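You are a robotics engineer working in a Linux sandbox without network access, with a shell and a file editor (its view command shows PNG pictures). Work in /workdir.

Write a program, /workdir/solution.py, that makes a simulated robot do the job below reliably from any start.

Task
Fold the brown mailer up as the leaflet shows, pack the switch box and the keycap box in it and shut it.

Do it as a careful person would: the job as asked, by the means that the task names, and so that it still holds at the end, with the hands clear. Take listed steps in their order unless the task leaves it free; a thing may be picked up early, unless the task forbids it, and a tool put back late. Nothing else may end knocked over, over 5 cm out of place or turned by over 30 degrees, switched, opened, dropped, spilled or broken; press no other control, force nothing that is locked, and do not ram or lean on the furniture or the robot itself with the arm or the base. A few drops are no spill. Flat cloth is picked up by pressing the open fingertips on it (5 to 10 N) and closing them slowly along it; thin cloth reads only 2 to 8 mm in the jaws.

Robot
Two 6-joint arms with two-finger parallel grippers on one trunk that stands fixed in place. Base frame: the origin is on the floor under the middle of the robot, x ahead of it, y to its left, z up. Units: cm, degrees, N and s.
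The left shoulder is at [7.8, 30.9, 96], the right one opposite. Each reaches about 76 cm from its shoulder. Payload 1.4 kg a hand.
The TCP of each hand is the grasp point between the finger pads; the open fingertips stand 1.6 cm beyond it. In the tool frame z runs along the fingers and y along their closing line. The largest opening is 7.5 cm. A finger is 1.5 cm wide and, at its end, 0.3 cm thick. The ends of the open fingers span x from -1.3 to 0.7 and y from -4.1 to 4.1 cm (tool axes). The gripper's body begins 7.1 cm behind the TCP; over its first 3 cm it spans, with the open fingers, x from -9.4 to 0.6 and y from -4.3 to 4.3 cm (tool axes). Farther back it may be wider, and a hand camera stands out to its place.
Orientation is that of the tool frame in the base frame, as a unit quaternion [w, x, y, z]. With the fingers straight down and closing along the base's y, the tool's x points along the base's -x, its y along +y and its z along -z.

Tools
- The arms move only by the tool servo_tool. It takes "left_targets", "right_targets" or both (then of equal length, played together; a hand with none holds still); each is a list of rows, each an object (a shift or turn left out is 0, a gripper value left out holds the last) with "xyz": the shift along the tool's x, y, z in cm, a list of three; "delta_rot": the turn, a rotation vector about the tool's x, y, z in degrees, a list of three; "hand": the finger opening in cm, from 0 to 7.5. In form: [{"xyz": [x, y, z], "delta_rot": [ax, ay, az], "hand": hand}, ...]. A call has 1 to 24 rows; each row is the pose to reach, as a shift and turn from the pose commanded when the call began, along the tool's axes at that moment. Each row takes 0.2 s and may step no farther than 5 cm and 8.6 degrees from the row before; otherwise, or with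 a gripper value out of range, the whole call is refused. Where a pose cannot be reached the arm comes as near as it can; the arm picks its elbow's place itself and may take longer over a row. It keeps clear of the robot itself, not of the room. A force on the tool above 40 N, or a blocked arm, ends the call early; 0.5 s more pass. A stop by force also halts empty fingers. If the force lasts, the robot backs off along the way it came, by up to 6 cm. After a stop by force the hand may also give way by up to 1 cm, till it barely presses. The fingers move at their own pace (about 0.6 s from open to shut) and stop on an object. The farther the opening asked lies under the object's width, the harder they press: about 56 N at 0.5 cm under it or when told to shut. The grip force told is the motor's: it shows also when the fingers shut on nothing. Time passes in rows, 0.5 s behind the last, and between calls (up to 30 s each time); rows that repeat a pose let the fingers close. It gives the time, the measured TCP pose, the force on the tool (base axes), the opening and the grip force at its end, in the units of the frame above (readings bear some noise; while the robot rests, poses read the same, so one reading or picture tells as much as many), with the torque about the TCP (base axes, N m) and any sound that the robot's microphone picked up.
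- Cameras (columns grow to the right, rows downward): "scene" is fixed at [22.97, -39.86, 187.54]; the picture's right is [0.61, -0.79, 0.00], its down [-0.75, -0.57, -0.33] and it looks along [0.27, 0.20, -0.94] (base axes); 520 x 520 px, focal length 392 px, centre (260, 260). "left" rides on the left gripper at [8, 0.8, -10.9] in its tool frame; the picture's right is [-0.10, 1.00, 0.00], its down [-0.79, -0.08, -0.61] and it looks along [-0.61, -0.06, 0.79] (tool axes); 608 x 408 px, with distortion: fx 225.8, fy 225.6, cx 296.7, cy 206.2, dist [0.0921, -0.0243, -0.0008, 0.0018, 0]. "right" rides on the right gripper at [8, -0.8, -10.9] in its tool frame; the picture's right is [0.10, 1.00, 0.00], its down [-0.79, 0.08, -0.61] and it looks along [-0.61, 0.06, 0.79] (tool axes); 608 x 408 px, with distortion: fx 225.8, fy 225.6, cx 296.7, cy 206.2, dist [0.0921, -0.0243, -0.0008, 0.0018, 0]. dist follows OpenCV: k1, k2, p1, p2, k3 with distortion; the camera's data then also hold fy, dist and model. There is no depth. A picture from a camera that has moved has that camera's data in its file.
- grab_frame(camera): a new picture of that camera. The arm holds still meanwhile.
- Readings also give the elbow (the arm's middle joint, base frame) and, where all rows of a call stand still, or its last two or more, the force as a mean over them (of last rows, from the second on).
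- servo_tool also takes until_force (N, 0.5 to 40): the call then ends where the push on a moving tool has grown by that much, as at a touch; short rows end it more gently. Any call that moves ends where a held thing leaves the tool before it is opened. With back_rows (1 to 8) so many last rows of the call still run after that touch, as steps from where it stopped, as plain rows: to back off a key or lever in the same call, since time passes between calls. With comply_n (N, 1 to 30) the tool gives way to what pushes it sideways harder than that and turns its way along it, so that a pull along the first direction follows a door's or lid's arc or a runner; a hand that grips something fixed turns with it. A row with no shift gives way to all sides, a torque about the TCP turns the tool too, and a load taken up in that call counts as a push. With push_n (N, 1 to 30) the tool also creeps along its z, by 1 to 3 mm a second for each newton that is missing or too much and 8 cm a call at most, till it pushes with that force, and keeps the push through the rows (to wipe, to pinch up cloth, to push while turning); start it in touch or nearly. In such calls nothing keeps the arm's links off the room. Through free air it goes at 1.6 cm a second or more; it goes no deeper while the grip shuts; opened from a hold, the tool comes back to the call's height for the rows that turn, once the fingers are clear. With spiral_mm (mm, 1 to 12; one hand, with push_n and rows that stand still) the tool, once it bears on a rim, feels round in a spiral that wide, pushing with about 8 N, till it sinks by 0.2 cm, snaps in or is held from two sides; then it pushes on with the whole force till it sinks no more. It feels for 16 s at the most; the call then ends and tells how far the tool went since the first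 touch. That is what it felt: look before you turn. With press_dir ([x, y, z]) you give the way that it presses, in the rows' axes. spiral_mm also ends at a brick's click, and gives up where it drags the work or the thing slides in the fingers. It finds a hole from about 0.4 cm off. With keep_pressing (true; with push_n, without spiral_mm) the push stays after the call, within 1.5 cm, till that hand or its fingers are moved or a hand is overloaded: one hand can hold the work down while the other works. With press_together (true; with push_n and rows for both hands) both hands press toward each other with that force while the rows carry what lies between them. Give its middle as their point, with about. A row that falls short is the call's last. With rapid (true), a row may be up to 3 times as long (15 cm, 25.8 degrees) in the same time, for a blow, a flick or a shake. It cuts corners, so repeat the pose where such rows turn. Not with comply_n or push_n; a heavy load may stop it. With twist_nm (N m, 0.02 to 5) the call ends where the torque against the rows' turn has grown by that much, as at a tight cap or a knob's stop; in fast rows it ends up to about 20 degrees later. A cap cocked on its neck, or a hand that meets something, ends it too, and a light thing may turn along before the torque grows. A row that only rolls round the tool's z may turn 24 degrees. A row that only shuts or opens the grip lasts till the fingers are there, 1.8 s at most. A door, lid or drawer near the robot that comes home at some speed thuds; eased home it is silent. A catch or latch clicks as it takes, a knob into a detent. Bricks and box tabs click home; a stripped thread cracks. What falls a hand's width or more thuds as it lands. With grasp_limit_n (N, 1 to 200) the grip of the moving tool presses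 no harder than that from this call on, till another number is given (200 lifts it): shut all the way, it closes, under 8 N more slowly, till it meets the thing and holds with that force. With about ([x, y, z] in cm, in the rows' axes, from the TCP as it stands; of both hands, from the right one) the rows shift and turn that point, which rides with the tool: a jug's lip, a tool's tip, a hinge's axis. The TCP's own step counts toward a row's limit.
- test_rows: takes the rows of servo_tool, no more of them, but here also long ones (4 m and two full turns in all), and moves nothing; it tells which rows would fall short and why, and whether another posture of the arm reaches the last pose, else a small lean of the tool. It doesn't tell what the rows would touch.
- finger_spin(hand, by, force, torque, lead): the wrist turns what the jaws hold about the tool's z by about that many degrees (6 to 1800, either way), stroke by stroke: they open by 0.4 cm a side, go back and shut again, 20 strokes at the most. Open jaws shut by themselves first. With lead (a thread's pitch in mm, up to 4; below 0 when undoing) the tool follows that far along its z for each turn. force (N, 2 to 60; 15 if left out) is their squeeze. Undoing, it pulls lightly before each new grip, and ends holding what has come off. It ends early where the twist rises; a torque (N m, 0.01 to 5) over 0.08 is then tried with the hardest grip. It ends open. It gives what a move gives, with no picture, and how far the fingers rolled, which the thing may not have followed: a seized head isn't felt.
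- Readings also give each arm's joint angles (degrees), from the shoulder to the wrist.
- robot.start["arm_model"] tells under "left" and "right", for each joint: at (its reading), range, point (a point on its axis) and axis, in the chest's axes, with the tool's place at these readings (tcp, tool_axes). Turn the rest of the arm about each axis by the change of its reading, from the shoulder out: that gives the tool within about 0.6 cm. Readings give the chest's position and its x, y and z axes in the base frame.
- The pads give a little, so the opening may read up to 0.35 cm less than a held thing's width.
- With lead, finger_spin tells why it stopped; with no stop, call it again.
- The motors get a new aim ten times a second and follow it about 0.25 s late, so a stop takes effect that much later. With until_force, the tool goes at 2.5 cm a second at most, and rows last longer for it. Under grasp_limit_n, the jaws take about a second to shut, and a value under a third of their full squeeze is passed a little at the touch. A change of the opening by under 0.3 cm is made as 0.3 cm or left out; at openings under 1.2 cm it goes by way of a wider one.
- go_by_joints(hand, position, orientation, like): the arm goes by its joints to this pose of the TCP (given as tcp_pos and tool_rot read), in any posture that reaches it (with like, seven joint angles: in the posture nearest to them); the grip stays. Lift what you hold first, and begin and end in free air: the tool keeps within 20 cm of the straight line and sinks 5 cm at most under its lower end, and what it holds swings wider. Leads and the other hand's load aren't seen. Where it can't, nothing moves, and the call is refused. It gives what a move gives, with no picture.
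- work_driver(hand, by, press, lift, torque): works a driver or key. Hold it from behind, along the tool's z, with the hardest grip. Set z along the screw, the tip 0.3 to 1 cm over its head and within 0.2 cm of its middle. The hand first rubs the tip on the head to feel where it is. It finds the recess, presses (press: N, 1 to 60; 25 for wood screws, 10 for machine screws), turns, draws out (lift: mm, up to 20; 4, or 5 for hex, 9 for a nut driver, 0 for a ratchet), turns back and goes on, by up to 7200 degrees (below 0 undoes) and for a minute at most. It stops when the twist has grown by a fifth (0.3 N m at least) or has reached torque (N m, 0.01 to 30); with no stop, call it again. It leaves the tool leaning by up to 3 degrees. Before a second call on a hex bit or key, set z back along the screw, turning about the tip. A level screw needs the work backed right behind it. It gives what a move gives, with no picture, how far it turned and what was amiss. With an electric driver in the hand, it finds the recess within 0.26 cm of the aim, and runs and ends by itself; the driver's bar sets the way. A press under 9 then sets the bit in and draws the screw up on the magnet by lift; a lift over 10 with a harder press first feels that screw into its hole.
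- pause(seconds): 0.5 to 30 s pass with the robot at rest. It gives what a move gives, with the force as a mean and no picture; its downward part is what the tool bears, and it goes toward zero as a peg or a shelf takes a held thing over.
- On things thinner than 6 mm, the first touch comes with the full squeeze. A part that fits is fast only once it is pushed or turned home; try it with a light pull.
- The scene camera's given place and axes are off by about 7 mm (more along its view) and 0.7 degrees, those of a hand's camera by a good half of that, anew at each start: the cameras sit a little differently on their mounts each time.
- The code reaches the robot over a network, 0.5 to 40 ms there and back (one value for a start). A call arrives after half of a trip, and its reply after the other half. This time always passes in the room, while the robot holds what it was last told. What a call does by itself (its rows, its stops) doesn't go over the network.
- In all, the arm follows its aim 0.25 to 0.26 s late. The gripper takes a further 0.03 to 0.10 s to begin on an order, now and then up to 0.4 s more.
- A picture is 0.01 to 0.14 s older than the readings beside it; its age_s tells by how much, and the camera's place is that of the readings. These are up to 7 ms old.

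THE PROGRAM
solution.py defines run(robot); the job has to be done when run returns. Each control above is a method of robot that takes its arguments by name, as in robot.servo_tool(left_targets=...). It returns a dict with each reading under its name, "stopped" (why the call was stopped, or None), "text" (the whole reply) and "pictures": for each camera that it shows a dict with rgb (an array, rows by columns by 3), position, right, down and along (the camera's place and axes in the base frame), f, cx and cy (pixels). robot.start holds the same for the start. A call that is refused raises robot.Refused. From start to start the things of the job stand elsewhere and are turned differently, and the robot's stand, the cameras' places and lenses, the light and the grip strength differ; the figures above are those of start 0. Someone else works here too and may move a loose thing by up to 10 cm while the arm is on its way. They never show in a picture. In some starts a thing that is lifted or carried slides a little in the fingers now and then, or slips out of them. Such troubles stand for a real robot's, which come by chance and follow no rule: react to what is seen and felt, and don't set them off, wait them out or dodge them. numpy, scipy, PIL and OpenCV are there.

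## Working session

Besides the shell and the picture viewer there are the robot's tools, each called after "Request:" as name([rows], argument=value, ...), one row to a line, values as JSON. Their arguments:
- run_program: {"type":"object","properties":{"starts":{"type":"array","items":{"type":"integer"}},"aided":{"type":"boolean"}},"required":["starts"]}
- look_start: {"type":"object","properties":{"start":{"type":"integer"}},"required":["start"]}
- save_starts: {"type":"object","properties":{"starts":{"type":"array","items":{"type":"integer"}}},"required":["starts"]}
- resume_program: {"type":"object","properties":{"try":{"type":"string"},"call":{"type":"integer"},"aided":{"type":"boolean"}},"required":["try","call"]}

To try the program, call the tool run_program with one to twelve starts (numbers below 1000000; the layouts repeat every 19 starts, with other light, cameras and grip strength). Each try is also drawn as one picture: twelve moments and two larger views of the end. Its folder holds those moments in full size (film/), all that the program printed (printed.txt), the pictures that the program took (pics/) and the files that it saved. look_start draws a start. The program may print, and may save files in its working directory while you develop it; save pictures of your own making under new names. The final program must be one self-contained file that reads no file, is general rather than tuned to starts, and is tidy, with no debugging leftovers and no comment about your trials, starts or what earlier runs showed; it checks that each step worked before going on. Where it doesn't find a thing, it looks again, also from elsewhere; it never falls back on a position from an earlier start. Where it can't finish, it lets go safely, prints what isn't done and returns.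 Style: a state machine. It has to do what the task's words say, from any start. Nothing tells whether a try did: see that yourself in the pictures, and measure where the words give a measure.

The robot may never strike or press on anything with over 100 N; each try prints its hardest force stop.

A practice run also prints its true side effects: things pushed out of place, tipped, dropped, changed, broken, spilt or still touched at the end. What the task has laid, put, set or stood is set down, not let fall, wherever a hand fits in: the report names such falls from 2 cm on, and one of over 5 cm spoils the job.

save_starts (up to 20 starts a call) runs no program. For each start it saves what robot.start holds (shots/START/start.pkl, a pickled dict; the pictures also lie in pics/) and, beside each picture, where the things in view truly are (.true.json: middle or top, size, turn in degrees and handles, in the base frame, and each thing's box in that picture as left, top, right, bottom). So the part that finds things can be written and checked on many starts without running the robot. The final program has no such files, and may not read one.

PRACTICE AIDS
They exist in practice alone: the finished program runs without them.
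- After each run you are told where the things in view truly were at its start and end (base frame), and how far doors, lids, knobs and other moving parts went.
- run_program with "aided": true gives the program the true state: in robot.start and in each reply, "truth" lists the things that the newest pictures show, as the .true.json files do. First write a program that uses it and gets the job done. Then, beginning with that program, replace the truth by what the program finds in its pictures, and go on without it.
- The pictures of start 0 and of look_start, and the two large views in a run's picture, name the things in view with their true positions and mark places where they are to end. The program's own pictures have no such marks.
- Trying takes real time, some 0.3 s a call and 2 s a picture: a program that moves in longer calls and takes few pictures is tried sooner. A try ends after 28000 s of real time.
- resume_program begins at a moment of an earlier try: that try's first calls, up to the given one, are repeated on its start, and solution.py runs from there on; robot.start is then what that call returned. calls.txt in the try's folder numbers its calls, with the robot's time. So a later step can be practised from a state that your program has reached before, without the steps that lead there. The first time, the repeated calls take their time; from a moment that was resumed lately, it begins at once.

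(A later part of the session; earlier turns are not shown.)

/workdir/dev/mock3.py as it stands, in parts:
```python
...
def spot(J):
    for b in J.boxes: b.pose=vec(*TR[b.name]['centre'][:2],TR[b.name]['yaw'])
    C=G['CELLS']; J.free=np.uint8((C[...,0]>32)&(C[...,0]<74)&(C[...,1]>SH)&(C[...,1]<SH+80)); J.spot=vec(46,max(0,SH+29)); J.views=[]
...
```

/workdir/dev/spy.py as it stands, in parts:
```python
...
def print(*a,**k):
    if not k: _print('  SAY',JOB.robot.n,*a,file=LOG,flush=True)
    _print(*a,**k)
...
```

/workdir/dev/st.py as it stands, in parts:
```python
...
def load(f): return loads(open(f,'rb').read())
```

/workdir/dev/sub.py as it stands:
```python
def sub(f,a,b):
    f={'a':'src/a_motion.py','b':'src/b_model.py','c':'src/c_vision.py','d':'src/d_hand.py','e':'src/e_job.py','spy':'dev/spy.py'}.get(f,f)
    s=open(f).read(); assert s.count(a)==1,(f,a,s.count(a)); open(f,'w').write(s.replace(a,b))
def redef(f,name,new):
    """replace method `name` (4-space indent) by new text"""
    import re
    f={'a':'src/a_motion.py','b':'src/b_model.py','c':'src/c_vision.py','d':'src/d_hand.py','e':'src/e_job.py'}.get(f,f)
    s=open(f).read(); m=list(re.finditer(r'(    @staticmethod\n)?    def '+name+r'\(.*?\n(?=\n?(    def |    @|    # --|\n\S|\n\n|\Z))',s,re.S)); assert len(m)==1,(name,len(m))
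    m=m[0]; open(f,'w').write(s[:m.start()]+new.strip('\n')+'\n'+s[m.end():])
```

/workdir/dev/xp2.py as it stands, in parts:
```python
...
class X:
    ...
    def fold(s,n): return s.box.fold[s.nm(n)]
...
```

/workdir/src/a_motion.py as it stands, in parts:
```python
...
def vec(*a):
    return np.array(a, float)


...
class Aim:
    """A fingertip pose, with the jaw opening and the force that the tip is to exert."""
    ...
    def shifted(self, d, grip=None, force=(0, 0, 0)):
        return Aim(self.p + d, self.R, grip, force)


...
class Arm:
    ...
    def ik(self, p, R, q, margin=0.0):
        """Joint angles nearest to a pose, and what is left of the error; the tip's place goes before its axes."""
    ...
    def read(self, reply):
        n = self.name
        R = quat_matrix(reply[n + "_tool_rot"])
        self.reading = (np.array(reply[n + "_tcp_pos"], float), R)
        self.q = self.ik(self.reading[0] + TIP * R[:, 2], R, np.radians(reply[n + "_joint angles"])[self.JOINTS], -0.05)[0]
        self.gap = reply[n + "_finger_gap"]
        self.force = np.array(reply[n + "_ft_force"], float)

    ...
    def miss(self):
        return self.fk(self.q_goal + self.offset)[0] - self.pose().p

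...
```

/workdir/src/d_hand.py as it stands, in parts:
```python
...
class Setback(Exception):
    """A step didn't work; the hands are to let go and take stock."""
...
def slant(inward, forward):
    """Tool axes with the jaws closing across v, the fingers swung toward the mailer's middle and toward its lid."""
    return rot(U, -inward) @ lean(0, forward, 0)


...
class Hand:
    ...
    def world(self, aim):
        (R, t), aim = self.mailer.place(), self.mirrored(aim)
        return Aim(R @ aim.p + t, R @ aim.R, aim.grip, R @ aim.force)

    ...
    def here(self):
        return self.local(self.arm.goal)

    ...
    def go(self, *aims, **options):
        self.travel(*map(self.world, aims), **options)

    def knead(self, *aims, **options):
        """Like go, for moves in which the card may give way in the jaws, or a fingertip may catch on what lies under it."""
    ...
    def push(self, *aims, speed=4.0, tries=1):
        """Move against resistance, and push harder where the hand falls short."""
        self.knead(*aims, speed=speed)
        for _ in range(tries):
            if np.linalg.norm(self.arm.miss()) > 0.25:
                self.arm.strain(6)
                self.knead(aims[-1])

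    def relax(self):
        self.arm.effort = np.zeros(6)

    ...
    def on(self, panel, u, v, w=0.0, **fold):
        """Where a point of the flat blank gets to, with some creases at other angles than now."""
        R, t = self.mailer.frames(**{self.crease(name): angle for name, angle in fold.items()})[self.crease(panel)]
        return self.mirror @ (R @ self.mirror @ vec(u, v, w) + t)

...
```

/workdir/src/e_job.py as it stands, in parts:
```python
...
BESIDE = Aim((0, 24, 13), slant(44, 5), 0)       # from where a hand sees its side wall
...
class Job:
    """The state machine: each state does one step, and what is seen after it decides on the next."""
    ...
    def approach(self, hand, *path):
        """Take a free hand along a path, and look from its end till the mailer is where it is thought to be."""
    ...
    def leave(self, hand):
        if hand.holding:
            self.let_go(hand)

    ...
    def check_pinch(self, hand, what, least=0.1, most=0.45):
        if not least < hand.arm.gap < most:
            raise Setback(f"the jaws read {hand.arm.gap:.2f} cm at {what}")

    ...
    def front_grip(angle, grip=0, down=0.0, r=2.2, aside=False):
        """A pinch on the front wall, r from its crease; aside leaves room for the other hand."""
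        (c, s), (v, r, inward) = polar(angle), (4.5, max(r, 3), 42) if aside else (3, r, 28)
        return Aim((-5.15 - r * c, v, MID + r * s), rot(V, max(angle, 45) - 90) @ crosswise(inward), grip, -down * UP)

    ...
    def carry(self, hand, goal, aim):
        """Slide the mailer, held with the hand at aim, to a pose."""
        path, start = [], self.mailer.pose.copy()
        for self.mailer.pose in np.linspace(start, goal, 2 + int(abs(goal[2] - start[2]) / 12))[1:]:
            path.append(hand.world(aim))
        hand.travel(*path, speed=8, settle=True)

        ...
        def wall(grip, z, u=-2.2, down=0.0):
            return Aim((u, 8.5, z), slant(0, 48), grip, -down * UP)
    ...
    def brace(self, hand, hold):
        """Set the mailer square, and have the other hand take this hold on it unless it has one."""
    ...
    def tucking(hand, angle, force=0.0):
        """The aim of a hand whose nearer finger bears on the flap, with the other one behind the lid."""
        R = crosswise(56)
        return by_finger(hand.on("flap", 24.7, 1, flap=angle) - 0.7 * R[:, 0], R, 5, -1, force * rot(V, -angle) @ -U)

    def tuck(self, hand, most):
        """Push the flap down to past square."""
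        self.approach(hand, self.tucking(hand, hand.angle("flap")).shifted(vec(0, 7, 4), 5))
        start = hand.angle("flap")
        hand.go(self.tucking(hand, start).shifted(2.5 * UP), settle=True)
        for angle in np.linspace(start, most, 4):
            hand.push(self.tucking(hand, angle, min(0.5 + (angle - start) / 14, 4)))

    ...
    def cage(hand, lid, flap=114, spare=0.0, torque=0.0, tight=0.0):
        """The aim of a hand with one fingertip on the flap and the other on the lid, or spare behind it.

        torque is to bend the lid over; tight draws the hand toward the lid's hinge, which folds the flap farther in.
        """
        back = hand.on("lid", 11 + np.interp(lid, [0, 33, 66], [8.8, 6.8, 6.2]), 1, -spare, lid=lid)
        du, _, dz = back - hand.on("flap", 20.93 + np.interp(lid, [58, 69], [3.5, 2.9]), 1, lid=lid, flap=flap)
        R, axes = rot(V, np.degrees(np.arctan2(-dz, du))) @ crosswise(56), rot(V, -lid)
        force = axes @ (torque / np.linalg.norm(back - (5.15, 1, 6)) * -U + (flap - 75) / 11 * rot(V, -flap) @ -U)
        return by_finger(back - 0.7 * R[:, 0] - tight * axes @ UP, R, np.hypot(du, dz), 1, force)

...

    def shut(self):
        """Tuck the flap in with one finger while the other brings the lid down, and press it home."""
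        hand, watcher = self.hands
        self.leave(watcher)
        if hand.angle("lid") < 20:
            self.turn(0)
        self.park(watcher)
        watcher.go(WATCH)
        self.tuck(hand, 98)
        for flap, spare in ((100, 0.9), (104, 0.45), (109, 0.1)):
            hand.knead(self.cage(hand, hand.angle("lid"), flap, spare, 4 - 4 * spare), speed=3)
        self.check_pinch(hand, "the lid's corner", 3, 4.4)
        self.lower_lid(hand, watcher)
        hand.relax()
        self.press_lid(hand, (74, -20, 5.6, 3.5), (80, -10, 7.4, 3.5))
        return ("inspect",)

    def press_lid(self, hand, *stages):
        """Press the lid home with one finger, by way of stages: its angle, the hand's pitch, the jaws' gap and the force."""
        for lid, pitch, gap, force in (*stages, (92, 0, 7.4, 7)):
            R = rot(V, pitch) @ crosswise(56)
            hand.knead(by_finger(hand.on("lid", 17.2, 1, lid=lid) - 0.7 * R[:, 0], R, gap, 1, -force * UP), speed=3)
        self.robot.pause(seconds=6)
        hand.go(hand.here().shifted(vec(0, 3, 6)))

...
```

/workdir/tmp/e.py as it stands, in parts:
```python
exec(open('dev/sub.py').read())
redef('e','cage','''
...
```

```bash
cd /workdir && for r in 114_start101 115_start102 116_start107 117_start108; do echo $r; grep -v "  look" runs/$r/log.txt | tr '\n' ';' | cut -c1-1300; echo; done; for r in 115_start102 116_start107 117_start108; do echo $r; grep "tuck:\|shut:\|lower_lid" runs/$r/trace.txt | head -28 | cut -c1-110; done
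```

```text
114_start101
== shut call 491 t810 M45.9,1.4,1 B=90 be-=90 T=74 F=90 fe-=90 i-=94 o-=90 t+=88 t-=87 w+=101 w-=100;  lid 497 L0/-1 T74/74;  lid 510 L7/3 T111/113;  lid 513 L18/13 T112/113;  lid 516 L24/19 T113/116;  lid 518 L37/32 T114/116;  lid 521 L56/52 T107/111;  lid 524 L63/58 T107/110;  lid 527 L73/70 T107/105;== inspect call 532 t854 M46.4,2.0,1 B=91 be+=90 T=88 F=89 fe+=90 fe-=90 i+=92 L=91 o+=90 w+=101 w-=100;  lid 535 L89/91 T87/0;  SAY 540 Done: the mailer is folded, packed and shut.;END 540 M46.4,2.0,1 fe+=90 i+=92 o+=90 w+=101 swi 46.3,2.1,75.1 key 46.3,2.2,76.8;

115_start102
== shut call 457 t775 M47.7,0.4,2 B=90 be-=90 F=90 fe-=90 i-=95 o+=90 o-=90 t+=88 t-=86 w+=101 w-=101;  lid 463 L-0/-0 T71/73;  lid 474 L6/3 T115/116;  lid 477 L18/13 T111/113;  lid 480 L24/19 T113/115;  lid 483 L36/32 T113/116;  lid 486 L58/54 T109/112;  lid 489 L70/67 T107/108;  lid 492 L75/72 T107/105;== inspect call 497 t817 M49.4,2.8,0 B=91 be+=90 T=88 F=89 fe+=89 fe-=89 i+=92 L=91 o+=90 w+=101 w-=101;  lid 500 L89/91 T84/0;  SAY 505 Done: the mailer is folded, packed and shut.;END 505 M49.4,2.8,0 be+=90 fe+=89 fe-=89 i+=92 o+=90 w+=101 swi 49.6,2.8,75.1 key 49.4,2.8,76.8;

116_start107
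== shut call 465 t787 M46.1,0.0,2 B=91 be-=90 T=72 F=90 fe-=90 i-=93 o-=90 t+=87 t-=88 w+=101 w-=100;  lid 471 L2/1 T71/72;  lid 484 L6/2 T111/111;  lid 487 L18/12 T109/110;  lid 490 L24/19 T112/114;  lid 492 L39/35 T112/110;  lid 495 L57/51 T106/108;  lid 498 L60/55 T104/106;  lid 501 L63/59 T105/105;  lid 504 L63/59 T106/106;== inspect call 509 t832 M49.8,1.3,3 B=91 be+=90 T=63 F=90 fe+=90 i+=92 L=51 o+=90 w+=101 w-=100;  lid 512 L55/0 T59/63;== shut call 512 t834 M49.8,1.3,3 be-=90 T=63 fe+=90 fe-=90 i+=92 i-=92 o+=90 o-=90 w+=101 w-=100;  lid 517 L52/51 T62/63;  lid 532 L62/59 T92/70;  SAY 532 shut: the flap has come untucked;== recover call 532 t856 M52.5,1.3,1 B=91 be+=90 T=70 F=90 fe+=90 i+=92 L=59 o+=90 w+=101 w-=100;== shut call 543 t872 M52.3,1.4,1 fe+=90 fe-=90 o+=90 w+=101 w-=100;  lid 548 L51/51 T71/70;  lid 565 L61/58 T98/72;  lid 568 L67/64 T103/74;  lid 571 L81/78 T107/72;== inspect call 576 t910 M58.1,1.2,-8 B=91 be+=90 T=61 F=91 fe+=90 i+=92 L=52 o+=90 w+=100 w-=100;  lid 579 L56/0 T57/61;== shut call 579 t912 M58.1,1.2,-8 be-=90 T=61 fe+=90 fe-=90 i+=92 i-=93 o+=90 o-=90 w+=100 w-=100;  lid 584 L53/52 T60/61;  SAY 596 shut: the jaws read 4.40 cm at the lid's corner;== recover call 596 t932 M60.4,0.8,-10 B=91 be+=90 T=70 F=91 fe+=90 i+=92 L=60 o+=90 w+=100 w-=10

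117_start108
== shut call 474 t807 M47.9,0.9,1 B=90 be-=90 T=73 F=90 fe-=90 i-=94 o-=90 t+=87 t-=87 w+=101 w-=101;  lid 480 L2/-1 T72/73;  lid 493 L6/3 T112/113;  lid 496 L18/14 T106/107;  lid 499 L19/15 T110/110;  lid 502 L24/19 T112/116;  lid 504 L36/32 T113/115;  lid 506 L49/44 T112/116;  lid 508 L58/54 T110/115;  lid 511 L78/74 T109/104;== inspect call 516 t851 M48.7,2.0,-1 B=91 be+=90 T=88 F=89 fe+=89 i+=92 L=91 o+=90 w+=101 w-=101;  lid 519 L89/0 T86/0;  SAY 524 Done: the mailer is folded, packed and shut.;END 524 M48.7,2.0,-1 fe+=89 fe-=90 i+=92 o+=90 swi 48.9,2.3,75.1 key 48.8,2.0,76.8;

115_start102
460 shut:1725   r(-7.0,17.1,15.9) e(0.0,0.1,-0.1) g7.49 M47.4,0.4,0
464 tuck:1676   l(4.3,0.6,20.4) e(-0.0,-0.0,-0.0) g5.04 M47.4,0.4,0
465 tuck:1678   l(4.1,0.5,17.8) e(-0.2,-0.1,-0.1) g5.04 M47.4,0.4,0 L=2
466 tuck:1678   l(3.8,0.6,17.1) e(-0.3,-0.0,-0.2) g5.04 M47.4,0.4,0 T=87 L=4
467 tuck:1678   l(3.8,0.7,17.1) e(-0.3,0.1,-0.2) g5.04 M47.4,0.4,0
468 tuck:1678   l(4.1,0.6,16.8) e(0.1,-0.0,0.0) g5.04 M47.4,0.4,0 T=90
469 tuck:1678   l(4.0,0.7,16.1) e(-0.0,0.1,-0.1) g5.04 M47.4,0.4,0 T=101
470 shut:1728   l(4.1,0.7,15.6) e(-0.1,0.1,-0.2) g4.56 M47.4,0.4,0 T=106 L=2
471 shut:1728   l(3.7,0.6,15.5) e(-0.3,-0.0,-0.1) g4.06 M47.4,0.4,0 T=110
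472 shut:1728   l(3.7,0.6,15.5) e(-0.1,0.0,0.0) g3.58 M47.4,0.4,0 T=114
473 lower_lid:1709   l(3.5,0.6,15.5) e(-0.2,-0.0,0.1) g3.58 M47.4,0.4,0 T=116
475 lower_lid:1709   l(1.3,0.2,14.5) e(-0.7,-0.4,0.1) g3.60 M47.3,0.4,0 T=113 L=13
476 lower_lid:1709   l(1.3,0.3,14.5) e(-0.8,-0.3,-0.0) g3.58 M47.3,0.5,0
478 lower_lid:1709   l(0.6,0.2,13.9) e(0.0,-0.4,0.6) g3.60 M47.2,0.7,0 L=18
479 lower_lid:1709   l(0.6,0.4,13.7) e(-0.0,-0.3,0.4) g3.60 M47.2,0.7,0 T=115
481 lower_lid:1709   l(-0.3,0.4,12.5) e(0.3,-0.2,0.5) g3.96 M47.2,0.7,0 L=28
482 lower_lid:1709   l(-0.6,0.5,12.1) e(-0.1,-0.2,0.1) g3.94 M47.2,0.7,0 L=32
484 lower_lid:1709   l(-2.0,0.6,10.2) e(-0.5,0.0,-0.5) g3.94 M47.2,0.8,0 L=52
485 lower_lid:1709   l(-2.1,0.8,9.9) e(-0.5,0.2,-0.7) g3.94 M47.3,0.9,0 T=112 L=54
487 lower_lid:1709   l(-2.0,1.5,8.6) e(0.1,0.9,-1.0) g3.94 M48.3,2.0,0 T=108 L=67
488 lower_lid:1709   l(-2.1,1.3,8.7) e(-0.1,0.7,-1.0) g3.94 M48.3,2.0,0
490 lower_lid:1709   l(-2.1,1.2,7.7) e(0.3,0.6,-0.7) g3.94 M49.3,2.8,0 T=106 L=73
491 lower_lid:1709   l(-2.2,1.1,7.9) e(0.3,0.5,-0.6) g3.94 M49.3,2.8,0
116_start107
468 shut:1725   r(-7.0,17.0,16.0) e(0.0,-0.0,-0.0) g7.50 M46.0,0.0,2
472 tuck:1676   l(3.9,0.5,20.3) e(-0.0,-0.1,-0.0) g4.97 M46.0,0.0,2
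473 tuck:1678   l(3.9,0.5,17.6) e(-0.0,-0.1,-0.2) g4.97 M46.0,0.0,2 T=74 L=2
474 tuck:1678   l(3.8,0.5,17.3) e(0.0,-0.1,0.1) g4.97 M46.0,0.0,2 T=78
475 tuck:1678   l(3.7,0.6,16.4) e(-0.1,0.0,-0.3) g4.97 M46.0,0.0,2 T=91 L=4
476 tuck:1678   l(3.7,0.6,16.4) e(-0.0,0.0,-0.3) g4.97 M46.0,0.0,2
477 tuck:1678   l(3.7,0.7,15.8) e(-0.1,0.1,-0.3) g4.97 M46.0,0.0,2 T=101
478 tuck:1678   l(3.7,0.7,15.8) e(-0.1,0.1,-0.3) g4.97 M46.0,0.0,2
479 shut:1728   l(3.9,0.8,15.6) e(0.0,0.2,-0.0) g4.58 M46.0,0.0,2
480 shut:1728   l(3.8,0.7,15.7) e(0.1,0.1,0.2) g4.08 M46.0,0.0,2 L=2
481 shut:1728   l(3.6,0.7,15.8) e(0.1,0.1,0.4) g3.60 M46.0,0.0,2 T=104
482 lower_lid:1709   l(3.3,0.7,15.4) e(-0.1,0.1,0.2) g3.60 M46.0,0.0,2 T=111
483 lower_lid:1709   l(3.4,0.6,15.3) e(-0.0,0.0,0.1) g3.60 M46.0,0.0,2
485 lower_lid:1709   l(1.3,0.3,14.5) e(-0.6,-0.3,0.1) g3.60 M46.0,0.0,2 L=12
486 lower_lid:1709   l(1.4,0.4,14.5) e(-0.5,-0.2,0.1) g3.60 M45.9,0.0,2
488 lower_lid:1709   l(0.7,0.3,13.8) e(0.2,-0.3,0.6) g3.60 M45.9,0.0,2 T=113 L=17
489 lower_lid:1709   l(0.6,0.4,13.5) e(0.1,-0.2,0.3) g3.60 M45.9,0.0,2 L=19
491 lower_lid:1709   l(-0.7,0.6,12.0) e(-0.1,-0.1,0.1) g3.88 M46.3,0.1,2 T=110 L=35
493 lower_lid:1709   l(-2.1,0.6,10.3) e(-0.6,-0.0,-0.4) g3.90 M46.3,0.1,2 L=50
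494 lower_lid:1709   l(-2.0,0.7,10.2) e(-0.5,0.1,-0.5) g3.90 M46.4,0.1,2
496 lower_lid:1709   l(-1.8,0.8,9.7) e(-0.4,0.2,-0.8) g3.90 M47.0,0.4,2 T=107 L=56
497 lower_lid:1709   l(-1.7,0.9,9.8) e(-0.3,0.3,-0.7) g3.90 M47.1,0.5,2
499 lower_lid:1709   l(-1.5,1.1,9.2) e(0.4,0.4,-0.3) g3.98 M48.3,1.0,2 L=58
500 lower_lid:1709   l(-1.6,0.8,9.2) e(0.2,0.2,-0.3) g3.98 M48.3,1.0,2
502 lower_lid:1709   l(-1.5,0.6,9.1) e(0.7,-0.0,0.8) g3.95 M49.7,1.0,2
503 lower_lid:1709   l(-1.6,0.6,9.1) e(0.7,-0.0,0.7) g3.95 M49.7,1.0,2
514 shut:1725   r(-6.9,17.1,16.1) e(0.1,0.1,0.1) g7.50 M49.8,1.3,3
518 tuck:1676   l(-3.5,0.5,13.8) e(0.1,-0.1,-0.0) g4.95 M49.8,1.3,3
117_start108
477 shut:1725   r(-6.9,17.0,16.0) e(0.1,0.0,-0.0) g7.50 M47.5,0.8,-1
481 tuck:1676   l(3.8,0.7,19.9) e(-0.1,0.1,-0.3) g5.01 M47.5,0.8,-1
482 tuck:1676   l(4.3,0.4,20.8) e(0.3,-0.2,0.6) g5.01 M47.5,0.8,-1
483 tuck:1676   l(4.0,0.7,20.3) e(0.1,0.1,0.0) g5.01 M47.5,0.8,-1
484 tuck:1678   l(3.9,0.7,17.7) e(-0.0,0.1,-0.1) g5.01 M47.5,0.8,-1
485 tuck:1678   l(3.8,0.7,17.4) e(-0.1,0.1,0.2) g5.01 M47.5,0.8,-1 T=77 L=3
486 tuck:1678   l(3.5,0.8,16.2) e(-0.2,0.2,-0.4) g5.01 M47.5,0.8,-1 T=92
487 tuck:1678   l(3.5,0.7,16.2) e(-0.3,0.1,-0.4) g5.01 M47.5,0.8,-1
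488 tuck:1678   l(3.8,0.7,15.9) e(-0.0,0.1,-0.1) g5.01 M47.5,0.8,-1 T=97
489 shut:1728   l(3.9,0.7,15.5) e(-0.0,0.1,-0.1) g4.62 M47.5,0.8,-1 T=101
490 shut:1728   l(3.8,0.5,15.6) e(0.1,-0.1,0.1) g4.11 M47.5,0.8,-1 T=104
491 shut:1728   l(3.5,0.5,15.6) e(0.0,-0.1,0.3) g3.61 M47.5,0.8,-1 T=106
492 lower_lid:1709   l(3.4,0.7,15.3) e(-0.1,0.1,0.1) g3.31 M47.5,0.8,-1 T=113
494 lower_lid:1709   l(1.3,0.2,14.6) e(-0.6,-0.4,0.2) g3.34 M47.5,0.8,-1 T=106 L=14
495 lower_lid:1709   l(1.3,0.3,14.6) e(-0.5,-0.3,0.2) g3.34 M47.5,0.8,-1
497 lower_lid:1709   l(1.4,0.4,14.3) e(-0.5,-0.2,0.1) g3.33 M47.5,0.8,-1 T=109
498 lower_lid:1709   l(1.5,0.4,14.2) e(-0.4,-0.2,-0.0) g3.31 M47.5,0.8,-1
500 lower_lid:1709   l(0.9,0.4,13.4) e(0.3,-0.2,0.4) g3.64 M47.5,0.8,-1 T=116 L=18
501 lower_lid:1709   l(0.9,0.5,13.3) e(0.3,-0.1,0.2) g3.64 M47.5,0.8,-1
503 lower_lid:1709   l(-0.4,0.6,12.0) e(0.1,0.0,0.1) g3.87 M47.5,0.9,-1 L=32
505 lower_lid:1709   l(-1.4,0.7,10.6) e(0.0,0.0,0.1) g3.91 M47.5,0.9,-1 L=44
507 lower_lid:1709   l(-1.9,0.8,9.5) e(-0.0,0.1,-0.0) g3.90 M47.8,0.9,-1 L=54
509 lower_lid:1709   l(-1.9,1.4,7.3) e(0.4,0.8,-1.1) g3.90 M49.1,1.8,-1 T=104 L=74
510 lower_lid:1709   l(-2.0,1.4,7.4) e(0.3,0.7,-0.9) g3.90 M49.1,1.8,-1
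```

```bash
cd /workdir && sed -n 128,145p src/e_job.py; sed -n 486,500p src/e_job.py; cat > tmp/t.py <<'EOF'
import pickle,glob,sys
src=''.join(open(f).read() for f in sorted(glob.glob('src/[a-z]_*.py')))
exec(src)
start=pickle.load(open(sorted(glob.glob('shots/*/start.pkl'))[0],'rb'))
class R: pass
r=R(); r.start=start
J=Job(r); h=J.right
np.set_printoptions(suppress=True,precision=0,linewidth=200)
print(np.degrees(h.arm.limits).T)
for pose in ((44,0,0),(48,0,0),(52,0,0),(48,5,7),(48,-5,-7),(58,0,0)):
  J.mailer.pose=vec(*pose)
  for inw in (55,62):
    q=h.arm.q
    for a in (BESIDE,Aim((6,1.5,2.6),slant(inw,-3))):
        a=h.world(a); q,e=h.arm.ik(a.p,a.R,q,np.radians(5))
    print(pose,inw,np.degrees(q),round(e,2))
EOF
python3 tmp/t.py
```

```text
        self.choose_spot()
        return ("clear_table",)

    def choose_spot(self):
        """Map the free table, and choose where the mailer is folded."""
        for box in self.boxes:
            box.pose = self.sight.find_box(box, self.views)
        taken = footprint(self.mailer.polygons() + [box.corners(box.pose)[:4] for box in self.boxes if box.pose is not None])
        free = np.uint8(self.sight.bare_table(self.views)) | cv2.dilate(taken, np.ones((7, 7), np.uint8))
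        self.free = cv2.morphologyEx(free, cv2.MORPH_CLOSE, np.ones((5, 5), np.uint8))
        ys = CELLS[0, :, 1]
        blocked = ys[self.free[38:60].mean(0) < 0.6]
        right, left = max(blocked[blocked < -15], default=-60), min(blocked[blocked > 15], default=60)
        self.free[:, (ys <= right) | (ys >= left)] = 0
        self.spot = vec(46, min(max(0, right + 29), max(left - 32, (left + right) / 2)))
        self.views = []

    # ------------------------------------------------------------ the boxes
            if hand.angle(wall + "_ear") < EAR_IN:
                self.push_ear(hand, wall)
        self.approach(hand, Aim((-2, 15, 12), slant(25, 20), 5))

    def right_back(self, hand):
        """Push the lid till the back wall is upright."""
        def behind(angle, out=0.0):
            R = slant(62, 30)
            return Aim(vec(5.15, 7.3 + out, MID) + rot(V, -angle) @ vec(18.8, 0, -MID) + 3 * R[:, 2] - 0.65 * R[:, 0], R, 0)
        first = min(hand.angle("back") + 0.7 * hand.angle("lid"), 80) - 10
        hand.go(behind(first + 20, 10), behind(first, 7))
        hand.go(behind(first), behind(85), behind(102), speed=8)
        hand.go(behind(80), behind(80, 7), speed=10)
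        hand.expect(5, back=85, lid=2)

[[-148.  -88.    2.  -88.    2. -118.]
 [ 173.  118.  175.   88.  178.  118.]]
(44, 0, 0) 55 [16. 69. 62. 32. 37. 23.] 0.0
(44, 0, 0) 62 [15. 70. 65. 25. 30. 24.] 0.0
(48, 0, 0) 55 [15. 85. 28. 51. 36. 21.] 0.0
(48, 0, 0) 62 [14. 84. 36. 42. 30. 22.] 0.0
(52, 0, 0) 55 [14. 89. 22. 44. 38. 28.] 0.75
(52, 0, 0) 62 [12. 91. 22. 39. 31. 30.] 0.62
(48, 5, 7) 55 [20. 89. 22. 45. 38. 27.] 0.73
(48, 5, 7) 62 [19. 91. 22. 40. 31. 29.] 0.61
(48, -5, -7) 55 [ 9. 71. 58. 35. 37. 22.] 0.0
(48, -5, -7) 62 [ 7. 72. 61. 27. 30. 24.] 0.0
(58, 0, 0) 55 [12. 91. 22. 26. 42. 40.] 2.06
(58, 0, 0) 62 [11. 93. 22. 19. 36. 45.] 1.93
```

```bash
cd /workdir && sed -n 378,402p src/e_job.py; cat > tmp/t.py <<'EOF'
import pickle,glob,sys
src=''.join(open(f).read() for f in sorted(glob.glob('src/[a-z]_*.py')))
exec(src)
start=pickle.load(open(sorted(glob.glob('shots/*/start.pkl'))[0],'rb'))
class R: pass
r=R(); r.start=start
J=Job(r); h=J.right; l=J.left
np.set_printoptions(suppress=True,precision=0,linewidth=200)
for k,v in dict(back=90,flap=73).items(): J.mailer.fold[k]=v
def sol(h,*aims):
    q=h.arm.q;o=[]
    for a in aims:
        a=h.world(a); q,e=h.arm.ik(a.p,a.R,q,np.radians(5)); o.append(str(np.degrees(q)[2:])+('!' if e>.2 else ''))
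    return ' '.join(o)
for pose in ((46,0,0),(42,0,0),(40,0,0),(46,0,-15),(43,0,-15),(43,-3,-10),(43,3,-10)):
  J.mailer.pose=vec(*pose)
  print(pose,'R',sol(h,BESIDE,Aim((6,1.5,2.6),slant(62,-3))),'L',sol(l,J.tucking(l,73),J.cage(l,0),J.cage(l,35),J.cage(l,66)),'grip',sol(h,J.front_grip(90,r=3.2)))
EOF
python3 tmp/t.py
```

```text
    @staticmethod
    def front_grip(angle, grip=0, down=0.0, r=2.2, aside=False):
        """A pinch on the front wall, r from its crease; aside leaves room for the other hand."""
        (c, s), (v, r, inward) = polar(angle), (4.5, max(r, 3), 42) if aside else (3, r, 28)
        return Aim((-5.15 - r * c, v, MID + r * s), rot(V, max(angle, 45) - 90) @ crosswise(inward), grip, -down * UP)

    def hold_front(self, hand, aside=False):
        """Pinch the front wall, coming down along it from its edge."""
        def at(angle, grip=0, r=2.2):
            return self.front_grip(angle, grip, r=r, aside=aside)
        self.approach(hand, at(hand.angle("front"), r=7.5).shifted(vec(0, 3, 5), 4.5))
        angle = hand.angle("front")
        hand.go(at(angle, 4.5, 7.3), settle=True)
        hand.holding = True
        hand.go(at(angle + 2, 4.5, 5), at(max(angle, 40), 2.6, 3.6), at(max(angle, 45), 1.8), *gripping(at(max(angle, 45)), 0), speed=6)
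        self.check_pinch(hand, "the front wall")

    def carry(self, hand, goal, aim):
        """Slide the mailer, held with the hand at aim, to a pose."""
        path, start = [], self.mailer.pose.copy()
        for self.mailer.pose in np.linspace(start, goal, 2 + int(abs(goal[2] - start[2]) / 12))[1:]:
            path.append(hand.world(aim))
        hand.travel(*path, speed=8, settle=True)

(46, 0, 0) R [80. 59. 46. -8.] [53. 32. 30. 23.] L [ 74.  39.  39. -56.] [ 83.  29.  40. -56.] [104.  10.  43. -53.] [127. -25.  52. -57.] grip [ 99.  26.  67. -54.]
(42, 0, 0) R [94. 55. 46. -9.] [74. 19. 30. 26.] L [ 89.  31.  40. -53.] [ 96.  21.  41. -53.] [115.   4.  44. -51.] [136. -31.  54. -54.] grip [110.  20.  68. -51.]
(40, 0, 0) R [100.  53.  46. -10.] [83. 13. 30. 27.] L [ 95.  27.  41. -52.] [102.  18.  42. -52.] [120.   1.  45. -49.] [141. -34.  56. -53.] grip [115.  17.  68. -49.]
(46, 0, -15) R [116.  33.  47.  11.] [87. -6. 36. 45.] L [ 38.  74.  35. -79.] [ 55.  60.  35. -79.] [ 85.  38.  35. -78.] [115.  -2.  38. -78.] grip [104.  17.  73. -36.]
(43, 0, -15) R [123.  32.  47.   9.] [ 97. -13.  37.  47.] L [ 59.  63.  35. -77.] [ 71.  52.  35. -76.] [ 95.  32.  36. -75.] [124.  -8.  39. -75.] grip [111.  13.  74. -33.]
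(43, -3, -10) R [110.  45.  46.  -4.] [90.  2. 32. 34.] L [ 66.  48.  37. -63.] [ 77.  38.  38. -63.] [ 99.  18.  40. -61.] [125. -19.  46. -63.] grip [115.  15.  70. -43.]
(43, 3, -10) R [116.  34.  47.  10.] [88. -7. 36. 45.] L [ 71.  56.  35. -74.] [ 81.  45.  35. -74.] [103.  27.  36. -73.] [130. -13.  40. -73.] grip [105.  17.  73. -36.]
```

```bash
cd /workdir && cat > tmp/ed.py <<'EOF'
exec(open('dev/sub.py').read())
redef('e','lower_lid','''
    def back_up(self, hand):
        """Lay the fingers behind the back wall, so that the mailer can't slide away."""
        def behind(u, v=1.5, z=4.4):
            return Aim((u, v, z), slant(62, -3), 0)
        self.approach(hand, BESIDE)
        hand.go(behind(8.5, 16, 9), behind(7.5), settle=True)
        hand.go(behind(5.7), speed=3)
        hand.holding = True

    def lower_lid(self, hand):
        """Bring the caged lid down till the flap is behind the front wall."""
        for lid, torque in ((0, 8), (12, 34), (24, 36), (35, 34)):
            hand.push(self.cage(hand, lid, torque=torque), speed=3)
        for tight in (0.2, 0.5, 0.8):
            for lid, torque in ((45, 30), (55, 27), (66, 27)):
                hand.push(self.cage(hand, lid, torque=torque, tight=tight), speed=3)
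            if hand.arm.miss()[2] > -0.4 - 0.3 * tight:
                return
            hand.relax()
        raise Setback("the flap doesn't go in behind the front wall")
''')
redef('e','shut','''
    def shut(self):
        """Tuck the flap in with one finger while the other brings the lid down, and press it home."""
        hand, backer = self.hands
        self.brace(hand, self.hold_side)
        self.carry(backer, vec(self.spot[0] - 1.5, self.spot[1], -6), backer.here())
        self.leave(backer)
        self.back_up(backer)
        self.tuck(hand, 98)
        for flap, spare in ((100, 0.9), (104, 0.45), (109, 0.1)):
            hand.knead(self.cage(hand, 0, flap, spare, 4 - 4 * spare), speed=3)
        self.check_pinch(hand, "the lid's corner", 3, 4.4)
        self.lower_lid(hand)
        hand.relax()
        self.press_lid(hand, (74, -20, 5.6, 3.5), (80, -10, 7.4, 3.5))
        backer.go(backer.here().shifted(2 * U), backer.here().shifted(vec(2, 14, 6)))
        backer.holding = False
        return ("inspect",)
''')
sub('e','''"flap", 20.93 + np.interp(lid, [58, 69], [3.5, 2.9]), 1, lid=lid''','''"flap", 20.93 + np.interp(lid, [58, 69], [3.5, 2.9]), 0, lid=lid''')
sub('e','''[8.8, 6.8, 6.2]), 1, -spare''','''[8.8, 6.8, 6.2]), 0, -spare''')
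sub('e','''back - (5.15, 1, 6)''','''back - (5.15, 0, 6)''')
sub('e','''hand.on("flap", 24.7, 1, flap=angle)''','''hand.on("flap", 24.7, 0, flap=angle)''')
sub('e','''hand.on("lid", 17.2, 1, lid=lid)''','''hand.on("lid", 17.2, 0, lid=lid)''')
EOF
python3 tmp/ed.py && dev/mk 0 "" runs/110_start101/st491.st,runs/110_start102/st457.st,runs/110_start107/st465.st,runs/110_start108/st474.st,runs/110_start110/st474.st
```

```text
(no output)
```

Request:
resume_program(try="110_start107", call=465, aided=true)

```text
start 107: the program ran to its end; ended at 850 s after 49 calls; force stops 0; side effects: none; picture: runs/118_start107/film.png
truly, at the start (base frame, cm): brown mailer middle [48.3, 6.9, 74.1], turned -112.0 degrees; switch box middle [53.3, 37.1, 74.8], turned -90.0 degrees; brown mailer inside top [48.7, 6.8, 74.3], turned -112.0 degrees; keycap box middle [52.7, -15.3, 74.8], turned 132.0 degrees; folded teal t-shirt middle [56.4, -42.6, 76.9], turned -89.0 degrees; folded black t-shirt middle [58.1, -42.1, 74.9], turned -91.0 degrees; screen spray middle [44.0, 55.6, 79.5], turned -90.0 degrees; air blower middle [43.5, 62.3, 79.8], turned -90.0 degrees; red lens brush middle [43.0, 68.8, 78.8], turned -90.0 degrees; putty pot middle [52.5, 58.3, 76.9], turned -90.0 degrees; swab tube middle [52.0, 70.6, 78.5], turned -90.0 degrees; brown mailer right inner wall middle [41.5, -9.9, 74.1], turned to -0.0 degrees (shut 90.0, open 0.0)
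truly, at the end (base frame, cm): folded teal t-shirt middle [56.4, -42.6, 76.9], turned -89.0 degrees; brown mailer right wall top middle [43.5, -8.7, 80.0], turned to 86.6 degrees (shut 90.0, open 0.0); folded black t-shirt middle [58.1, -42.1, 74.9], turned -91.0 degrees; brown mailer right outer wall middle [43.5, -9.0, 77.1], turned to 89.5 degrees (shut 90.0, open 0.0); brown mailer right inner wall middle [43.6, -8.3, 77.2], turned to 92.7 degrees (shut 90.0, open 0.0); brown mailer left wall top middle [45.6, 8.2, 80.0], turned to 86.8 degrees (shut 90.0, open 0.0); brown mailer right lid wing middle [43.8, -7.5, 77.6], turned to 100.4 degrees (shut 90.0, open 0.0); brown mailer left outer wall middle [45.7, 8.6, 77.1], turned to 89.5 degrees (shut 90.0, open 0.0); brown mailer left inner wall middle [45.6, 7.8, 77.2], turned to 92.5 degrees (shut 90.0, open 0.0); brown mailer left lid wing middle [45.6, 7.0, 77.6], turned to 100.7 degrees (shut 90.0, open 0.0); brown mailer lid middle [44.6, -0.2, 79.7], turned to 91.4 degrees (shut 90.0, open 0.0); brown mailer front wall middle [39.4, 0.4, 77.0], turned to 89.2 degrees (shut 90.0, open 0.0); brown mailer tuck flap middle [39.7, 0.4, 76.9], turned to 88.1 degrees (shut 90.0, open 0.0); brown mailer back wall middle [49.6, -0.9, 77.1], turned to 91.2 degrees (shut 90.0, open 0.0); cleaning caddy middle [53.3, 62.8, 75.2], turned -90.0 degrees
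truly, parts that move: brown mailer right inner wall turns from 90 (shut) to 0 (open) degrees: -0 at the start, -0 to 92.7 on the way, 92.7 at the end; brown mailer right front ear turns from 90 (shut) to 0 (open) degrees: 89.5 at the start, 89.4 to 89.5 on the way, 89.4 at the end; brown mailer right wall top turns from 90 (shut) to 0 (open) degrees: 87.9 at the start, 86.6 to 87.9 on the way, 86.6 at the end; brown mailer right outer wall turns from 90 (shut) to 0 (open) degrees: 89.6 at the start, 89.5 to 89.7 on the way, 89.5 at the end; brown mailer right lid wing turns from 90 (shut) to 0 (open) degrees: 100.5 at the start, 100.4 to 100.5 on the way, 100.4 at the end; brown mailer front wall turns from 90 (shut) to 0 (open) degrees: 90 at the start, 89.1 to 90 on the way, 89.2 at the end; brown mailer back wall turns from 90 (shut) to 0 (open) degrees: 90.6 at the start, 90.5 to 91.3 on the way, 91.2 at the end; brown mailer lid turns from 90 (shut) to 0 (open) degrees: 0.6 at the start, 0.5 to 91.4 on the way, 91.4 at the end
Done: the mailer is folded, packed and shut.
```

```bash
cd /workdir && r=118_start107; cat runs/$r/log.txt | cut -c1-150; cut -c1-120 runs/$r/trace.txt | head -44
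```

```text
== shut call 465 t787 M46.1,0.0,2 B=91 T=72 F=90 fe-=90 i-=93 o+=90 o-=90 t+=87 t-=88 w+=101 w-=100
  look 472 r q0.94 d0.0,-0.3,-0.8 i-99/92 t-80/87 t+80/87 i+99/92
  lid 472 L4/0 T71/72
  look 477 l q0.88 d-0.4,-0.4,0.8 i-99/92 t-80/87 i+99/92
  lid 477 L1/0 T69/72
  call 499 ['stopped in row 1 (left hand): the held thing left the tool; the commanded pose is now the measured one']
== inspect call 506 t837 M44.6,-0.2,-7 B=91 be+=90 T=88 F=89 i+=92 i-=93 L=91 o+=90 o-=90 w+=101
  look 509 lr q1.06 d-0.1,0.1,-0.0 i-99/93 t-80/87 t+80/87 i+99/92
  lid 509 L89/91 T88/88
  SAY 514 Done: the mailer is folded, packed and shut.
END 514 M44.6,-0.2,-7 i+=92 i-=93 o+=90 o-=90 w+=101 w-=100 swi 44.5,0.2,75.1 key 44.3,-0.3,76.8
466 carry:1288   r(-1.9,8.9,4.3) e(0.3,0.1,0.1) g0.88 M44.8,-0.3,-7
467 carry:1288   r(-2.0,8.9,4.3) e(0.2,0.0,0.1) g0.88 M44.8,-0.3,-7
468 carry:1288   r(-2.1,8.8,4.3) e(0.1,-0.0,0.1) g0.88 M44.8,-0.2,-7
469 let_go:972   r(-9.7,8.7,11.0) e(-0.0,-0.0,0.1) g3.17 M44.6,-0.2,-7 i+=92
470 approach:957   r(0.1,24.1,13.0) e(0.1,0.1,0.0) g0.00 M44.6,-0.2,-7
471 approach:958 go_b  M44.6,-0.2,-7
472 look:933 grab  M44.6,-0.2,-7 be+=89
473 back_up:1709   r(7.6,1.6,4.4) e(0.1,0.1,-0.0) g0.00 M44.6,-0.2,-7
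474 back_up:1710   r(5.8,1.5,4.5) e(0.1,0.0,0.1) g0.00 M44.6,-0.2,-7
475 approach:957   l(3.4,6.5,21.9) e(-0.1,-0.1,0.2) g4.97 M44.6,-0.2,-7
476 approach:958 go_b  M44.6,-0.2,-7
477 look:933 grab  M44.6,-0.2,-7
478 tuck:1676   l(3.9,-0.4,20.2) e(-0.1,-0.0,-0.2) g4.97 M44.6,-0.2,-7
479 tuck:1676   l(4.1,-0.5,20.5) e(0.0,-0.1,0.1) g4.97 M44.6,-0.2,-7
480 tuck:1678   l(3.9,-0.4,17.7) e(-0.1,0.0,-0.2) g4.97 M44.6,-0.2,-7 T=74 L=2
481 tuck:1678   l(4.0,-0.3,17.7) e(-0.0,0.1,-0.2) g4.97 M44.6,-0.2,-7
482 tuck:1678   l(3.8,-0.4,17.2) e(-0.1,-0.0,-0.1) g4.97 M44.6,-0.2,-7 T=81
483 tuck:1678   l(3.8,-0.4,16.8) e(0.0,-0.0,0.1) g4.97 M44.6,-0.2,-7 T=86
484 tuck:1678   l(3.8,-0.3,16.0) e(-0.0,0.1,-0.1) g4.97 M44.6,-0.2,-7 T=98
485 shut:1734   l(3.9,-0.3,15.5) e(-0.2,0.1,-0.2) g4.58 M44.6,-0.2,-7 T=103
486 shut:1734   l(3.8,-0.4,15.4) e(-0.1,-0.0,-0.2) g4.10 M44.6,-0.2,-7 T=107
487 shut:1734   l(3.7,-0.4,15.5) e(-0.1,0.0,0.0) g3.60 M44.6,-0.2,-7 T=109
488 lower_lid:1716   l(3.5,-0.4,15.4) e(-0.2,-0.0,0.1) g3.60 M44.6,-0.2,-7 T=111
489 lower_lid:1716   l(1.5,-0.4,14.5) e(-0.5,-0.0,0.1) g3.60 M44.6,-0.2,-7 T=108 L=14
490 lower_lid:1716   l(1.5,-0.4,14.5) e(-0.5,0.0,0.0) g3.62 M44.6,-0.2,-7
491 lower_lid:1716   l(0.9,-0.4,13.7) e(0.3,0.0,0.4) g3.62 M44.6,-0.2,-7 T=113 L=19
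492 lower_lid:1716   l(0.6,-0.4,13.4) e(0.0,0.0,0.1) g3.65 M44.6,-0.2,-7 L=22
493 lower_lid:1716   l(-0.3,-0.4,12.2) e(0.2,-0.0,0.2) g3.75 M44.6,-0.2,-7 T=115 L=32
494 lower_lid:1716   l(-0.5,-0.4,12.1) e(-0.0,-0.0,0.0) g3.75 M44.6,-0.2,-7 L=34
495 lower_lid:1719   l(-1.3,-0.4,10.7) e(-0.0,0.0,-0.1) g3.95 M44.6,-0.2,-7 L=44
496 lower_lid:1719   l(-1.8,-0.3,9.3) e(0.1,0.1,-0.3) g4.20 M44.5,-0.2,-7 L=54
497 lower_lid:1719   l(-1.8,-0.3,9.3) e(0.1,0.1,-0.3) g4.17 M44.6,-0.2,-7
498 lower_lid:1719   l(-1.9,-0.3,8.5) e(0.3,0.0,0.1) g4.03 M44.7,-0.2,-7 L=61
499 lower_lid:1719   l(-2.0,-0.6,8.5) e(0.2,-0.2,0.2) g3.90 M44.7,-0.5,-7 L=63
500 lower_lid:1719   l(-1.9,-0.2,8.4) e(0.3,0.2,0.1) g3.92 r(6.2,1.5,4.5) e(0.1,-0.0,0.1) g0.00 M44.8,-0.4,-7
501 press_lid:1747   l(-2.7,-0.3,7.8) e(0.8,0.1,0.3) g5.70 M44.6,-0.2,-7 T=105
502 press_lid:1747   l(-3.4,-0.1,7.4) e(1.3,0.2,0.2) g7.40 M44.6,-0.2,-7 L=70
503 press_lid:1747   l(-3.9,-0.1,6.1) e(0.8,0.3,-0.5) g7.40 M44.6,-0.2,-7 T=88 L=91
504 press_lid:1748 paus  M44.6,-0.2,-7
505 press_lid:1749   l(-4.6,2.9,12.4) e(0.1,0.3,-0.2) g7.40 M44.6,-0.2,-7
506 shut:1739   r(8.2,15.7,10.6) e(0.1,0.2,0.2) g0.00 M44.6,-0.2,-7
507 inspect:1753   l(-7.2,17.0,16.0) e(-0.2,0.0,-0.0) g7.40 r(-6.9,17.0,16.0) e(0.1,-0.0,0.0) g7.50 M44.6,-0.2,-7
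508 look:933 grab  M44.6,-0.2,-7
509 look:933 grab  M44.6,-0.2,-7
```

```bash
cd /workdir && cat > tmp/ed.py <<'EOF'
exec(open('dev/sub.py').read())
sub('e','''        for tight in (0.2, 0.5, 0.8):
            for lid, torque in ((45, 30), (55, 27), (66, 27)):''','''        for tight in (0.1, 0.4, 0.7):
            for lid, torque in ((45, 32), (56, 32), (70, 34)):''')
sub('e','> -0.4 - 0.3 * tight:','> -0.6 - 0.3 * tight:')
EOF
python3 tmp/ed.py && dev/mk 0 "" runs/110_start101/st491.st,runs/110_start102/st457.st,runs/110_start107/st465.st,runs/110_start108/st474.st,runs/110_start110/st474.st
```

```text
(no output)
```

Request:
resume_program(try="110_start107", call=465, aided=true)

```text
start 107: the program ran to its end; ended at 853 s after 51 calls; force stops 0; side effects: none; picture: runs/119_start107/film.png
truly, at the start (base frame, cm): brown mailer middle [48.3, 6.9, 74.1], turned -112.0 degrees; switch box middle [53.3, 37.1, 74.8], turned -90.0 degrees; brown mailer inside top [48.7, 6.8, 74.3], turned -112.0 degrees; keycap box middle [52.7, -15.3, 74.8], turned 132.0 degrees; folded teal t-shirt middle [56.4, -42.6, 76.9], turned -89.0 degrees; folded black t-shirt middle [58.1, -42.1, 74.9], turned -91.0 degrees; screen spray middle [44.0, 55.6, 79.5], turned -90.0 degrees; air blower middle [43.5, 62.3, 79.8], turned -90.0 degrees; red lens brush middle [43.0, 68.8, 78.8], turned -90.0 degrees; putty pot middle [52.5, 58.3, 76.9], turned -90.0 degrees; swab tube middle [52.0, 70.6, 78.5], turned -90.0 degrees; brown mailer right inner wall middle [41.5, -9.9, 74.1], turned to -0.0 degrees (shut 90.0, open 0.0)
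truly, at the end (base frame, cm): folded teal t-shirt middle [56.4, -42.6, 76.9], turned -89.0 degrees; brown mailer right wall top middle [43.4, -8.5, 80.0], turned to 86.7 degrees (shut 90.0, open 0.0); folded black t-shirt middle [58.1, -42.1, 74.9], turned -91.0 degrees; brown mailer right outer wall middle [43.4, -8.9, 77.1], turned to 89.5 degrees (shut 90.0, open 0.0); brown mailer left wall top middle [45.4, 8.4, 80.0], turned to 86.9 degrees (shut 90.0, open 0.0); brown mailer right inner wall middle [43.5, -8.2, 77.2], turned to 92.6 degrees (shut 90.0, open 0.0); brown mailer right lid wing middle [43.7, -7.4, 77.6], turned to 100.4 degrees (shut 90.0, open 0.0); brown mailer left outer wall middle [45.4, 8.7, 77.1], turned to 89.5 degrees (shut 90.0, open 0.0); brown mailer left inner wall middle [45.3, 8.0, 77.2], turned to 92.3 degrees (shut 90.0, open 0.0); brown mailer left lid wing middle [45.4, 7.2, 77.6], turned to 100.6 degrees (shut 90.0, open 0.0); brown mailer lid middle [44.5, -0.1, 79.7], turned to 91.4 degrees (shut 90.0, open 0.0); brown mailer front wall middle [39.3, 0.5, 77.0], turned to 89.2 degrees (shut 90.0, open 0.0); brown mailer tuck flap middle [39.6, 0.5, 76.9], turned to 88.1 degrees (shut 90.0, open 0.0); brown mailer back wall middle [49.5, -0.7, 77.1], turned to 91.2 degrees (shut 90.0, open 0.0); cleaning caddy middle [53.3, 62.8, 75.2], turned -90.0 degrees
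truly, parts that move: brown mailer right inner wall turns from 90 (shut) to 0 (open) degrees: -0 at the start, -0 to 92.7 on the way, 92.6 at the end; brown mailer right front ear turns from 90 (shut) to 0 (open) degrees: 89.5 at the start, 89.5 to 89.5 on the way, 89.5 at the end; brown mailer right wall top turns from 90 (shut) to 0 (open) degrees: 87.9 at the start, 86.7 to 87.9 on the way, 86.7 at the end; brown mailer right outer wall turns from 90 (shut) to 0 (open) degrees: 89.6 at the start, 89.5 to 89.8 on the way, 89.5 at the end; brown mailer right lid wing turns from 90 (shut) to 0 (open) degrees: 100.5 at the start, 100.4 to 100.5 on the way, 100.4 at the end; brown mailer front wall turns from 90 (shut) to 0 (open) degrees: 90 at the start, 89.2 to 90 on the way, 89.2 at the end; brown mailer back wall turns from 90 (shut) to 0 (open) degrees: 90.6 at the start, 90.5 to 91.3 on the way, 91.2 at the end; brown mailer lid turns from 90 (shut) to 0 (open) degrees: 0.6 at the start, 0.6 to 91.5 on the way, 91.4 at the end
Done: the mailer is folded, packed and shut.
```

Request:
resume_program(try="110_start102", call=457, aided=true)

```text
start 102: the program ran to its end; ended at 916 s after 108 calls; force stops 0; side effects: none; picture: runs/120_start102/film.png
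truly, at the start (base frame, cm): brown mailer middle [44.6, 8.9, 74.1], turned -106.0 degrees; switch box middle [38.7, 35.4, 74.8], turned 1.0 degrees; brown mailer inside top [45.0, 8.8, 74.3], turned -106.0 degrees; keycap box middle [37.2, -21.1, 74.8], turned 3.0 degrees; brown mailer left front ear middle [39.8, 21.4, 74.1], turned to -0.0 degrees (shut 90.0, open 0.0); brown mailer right front ear middle [34.1, 0.7, 74.1], turned to -0.0 degrees (shut 90.0, open 0.0); brown mailer right inner wall middle [39.7, -8.6, 74.1], turned to -0.0 degrees (shut 90.0, open 0.0); brown mailer left inner wall middle [49.4, 26.4, 74.1], turned to -0.0 degrees (shut 90.0, open 0.0); brown mailer right wall top middle [40.6, -5.5, 74.1], turned to -0.0 degrees (shut 90.0, open 0.0); brown mailer left wall top middle [48.6, 23.4, 74.1], turned to -0.0 degrees (shut 90.0, open 0.0); brown mailer left outer wall middle [47.7, 20.2, 74.1], turned to -0.0 degrees (shut 90.0, open 0.0); brown mailer right outer wall middle [41.4, -2.4, 74.1], turned to -0.0 degrees (shut 90.0, open 0.0); brown mailer front wall middle [36.9, 11.1, 74.1], turned to 0.0 degrees (shut 90.0, open 0.0); brown mailer left back ear middle [55.1, 17.1, 74.1], turned to 0.0 degrees (shut 90.0, open 0.0); brown mailer right back ear middle [49.3, -3.5, 74.1], turned to 0.0 degrees (shut 90.0, open 0.0); screen spray middle [39.0, 55.6, 79.5], turned -90.0 degrees
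truly, at the end (base frame, cm): brown mailer middle [30.6, -11.6, 74.1], turned -82.0 degrees; brown mailer right wall top middle [31.8, -20.1, 80.0], turned to 86.5 degrees (shut 90.0, open 0.0); brown mailer right lid wing middle [31.4, -18.9, 78.3], turned to 100.8 degrees (shut 90.0, open 0.0); brown mailer right outer wall middle [31.8, -20.4, 77.1], turned to 89.5 degrees (shut 90.0, open 0.0); brown mailer right inner wall middle [31.7, -19.7, 77.2], turned to 92.8 degrees (shut 90.0, open 0.0); brown mailer right front ear middle [28.8, -20.4, 76.9], turned to 89.6 degrees (shut 90.0, open 0.0); folded teal t-shirt middle [51.4, -42.6, 76.9], turned -89.0 degrees; screen spray middle [39.0, 55.6, 79.5], turned -90.0 degrees; brown mailer lid middle [30.6, -11.6, 80.4], turned to 83.7 degrees (shut 90.0, open 0.0); folded black t-shirt middle [53.1, -42.1, 74.9], turned -91.0 degrees; brown mailer tuck flap middle [25.7, -12.3, 78.3], turned to 95.3 degrees (shut 90.0, open 0.0); brown mailer front wall middle [25.4, -12.3, 77.0], turned to 89.3 degrees (shut 90.0, open 0.0); brown mailer back wall middle [35.6, -10.9, 77.1], turned to 91.0 degrees (shut 90.0, open 0.0); putty pot middle [47.5, 58.3, 76.9], turned -90.0 degrees; air blower middle [38.5, 62.3, 79.8], turned -90.0 degrees; brown mailer left wall top middle [29.4, -3.2, 80.0], turned to 87.2 degrees (shut 90.0, open 0.0)
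truly, parts that move: brown mailer left front ear turns from 90 (shut) to 0 (open) degrees: -0 at the start, -0 to 89.6 on the way, 89.5 at the end; brown mailer right front ear turns from 90 (shut) to 0 (open) degrees: -0 at the start, -0 to 89.6 on the way, 89.6 at the end; brown mailer right inner wall turns from 90 (shut) to 0 (open) degrees: -0 at the start, -0 to 98.4 on the way, 92.8 at the end; brown mailer left inner wall turns from 90 (shut) to 0 (open) degrees: -0 at the start, -0 to 92 on the way, 92 at the end; brown mailer right wall top turns from 90 (shut) to 0 (open) degrees: -0 at the start, -0 to 86.9 on the way, 86.5 at the end; brown mailer left wall top turns from 90 (shut) to 0 (open) degrees: -0 at the start, -0 to 87.8 on the way, 87.2 at the end; brown mailer left outer wall turns from 90 (shut) to 0 (open) degrees: -0 at the start, -0 to 89.5 on the way, 89.5 at the end; brown mailer right outer wall turns from 90 (shut) to 0 (open) degrees: -0 at the start, -0 to 90 on the way, 89.5 at the end
shut: the mailer isn't to be seen
recover: the mailer isn't to be seen
recover: the mailer isn't to be seen
recover: the mailer isn't to be seen
recover: the mailer isn't to be seen
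Done: the mailer is folded, packed and shut.
```

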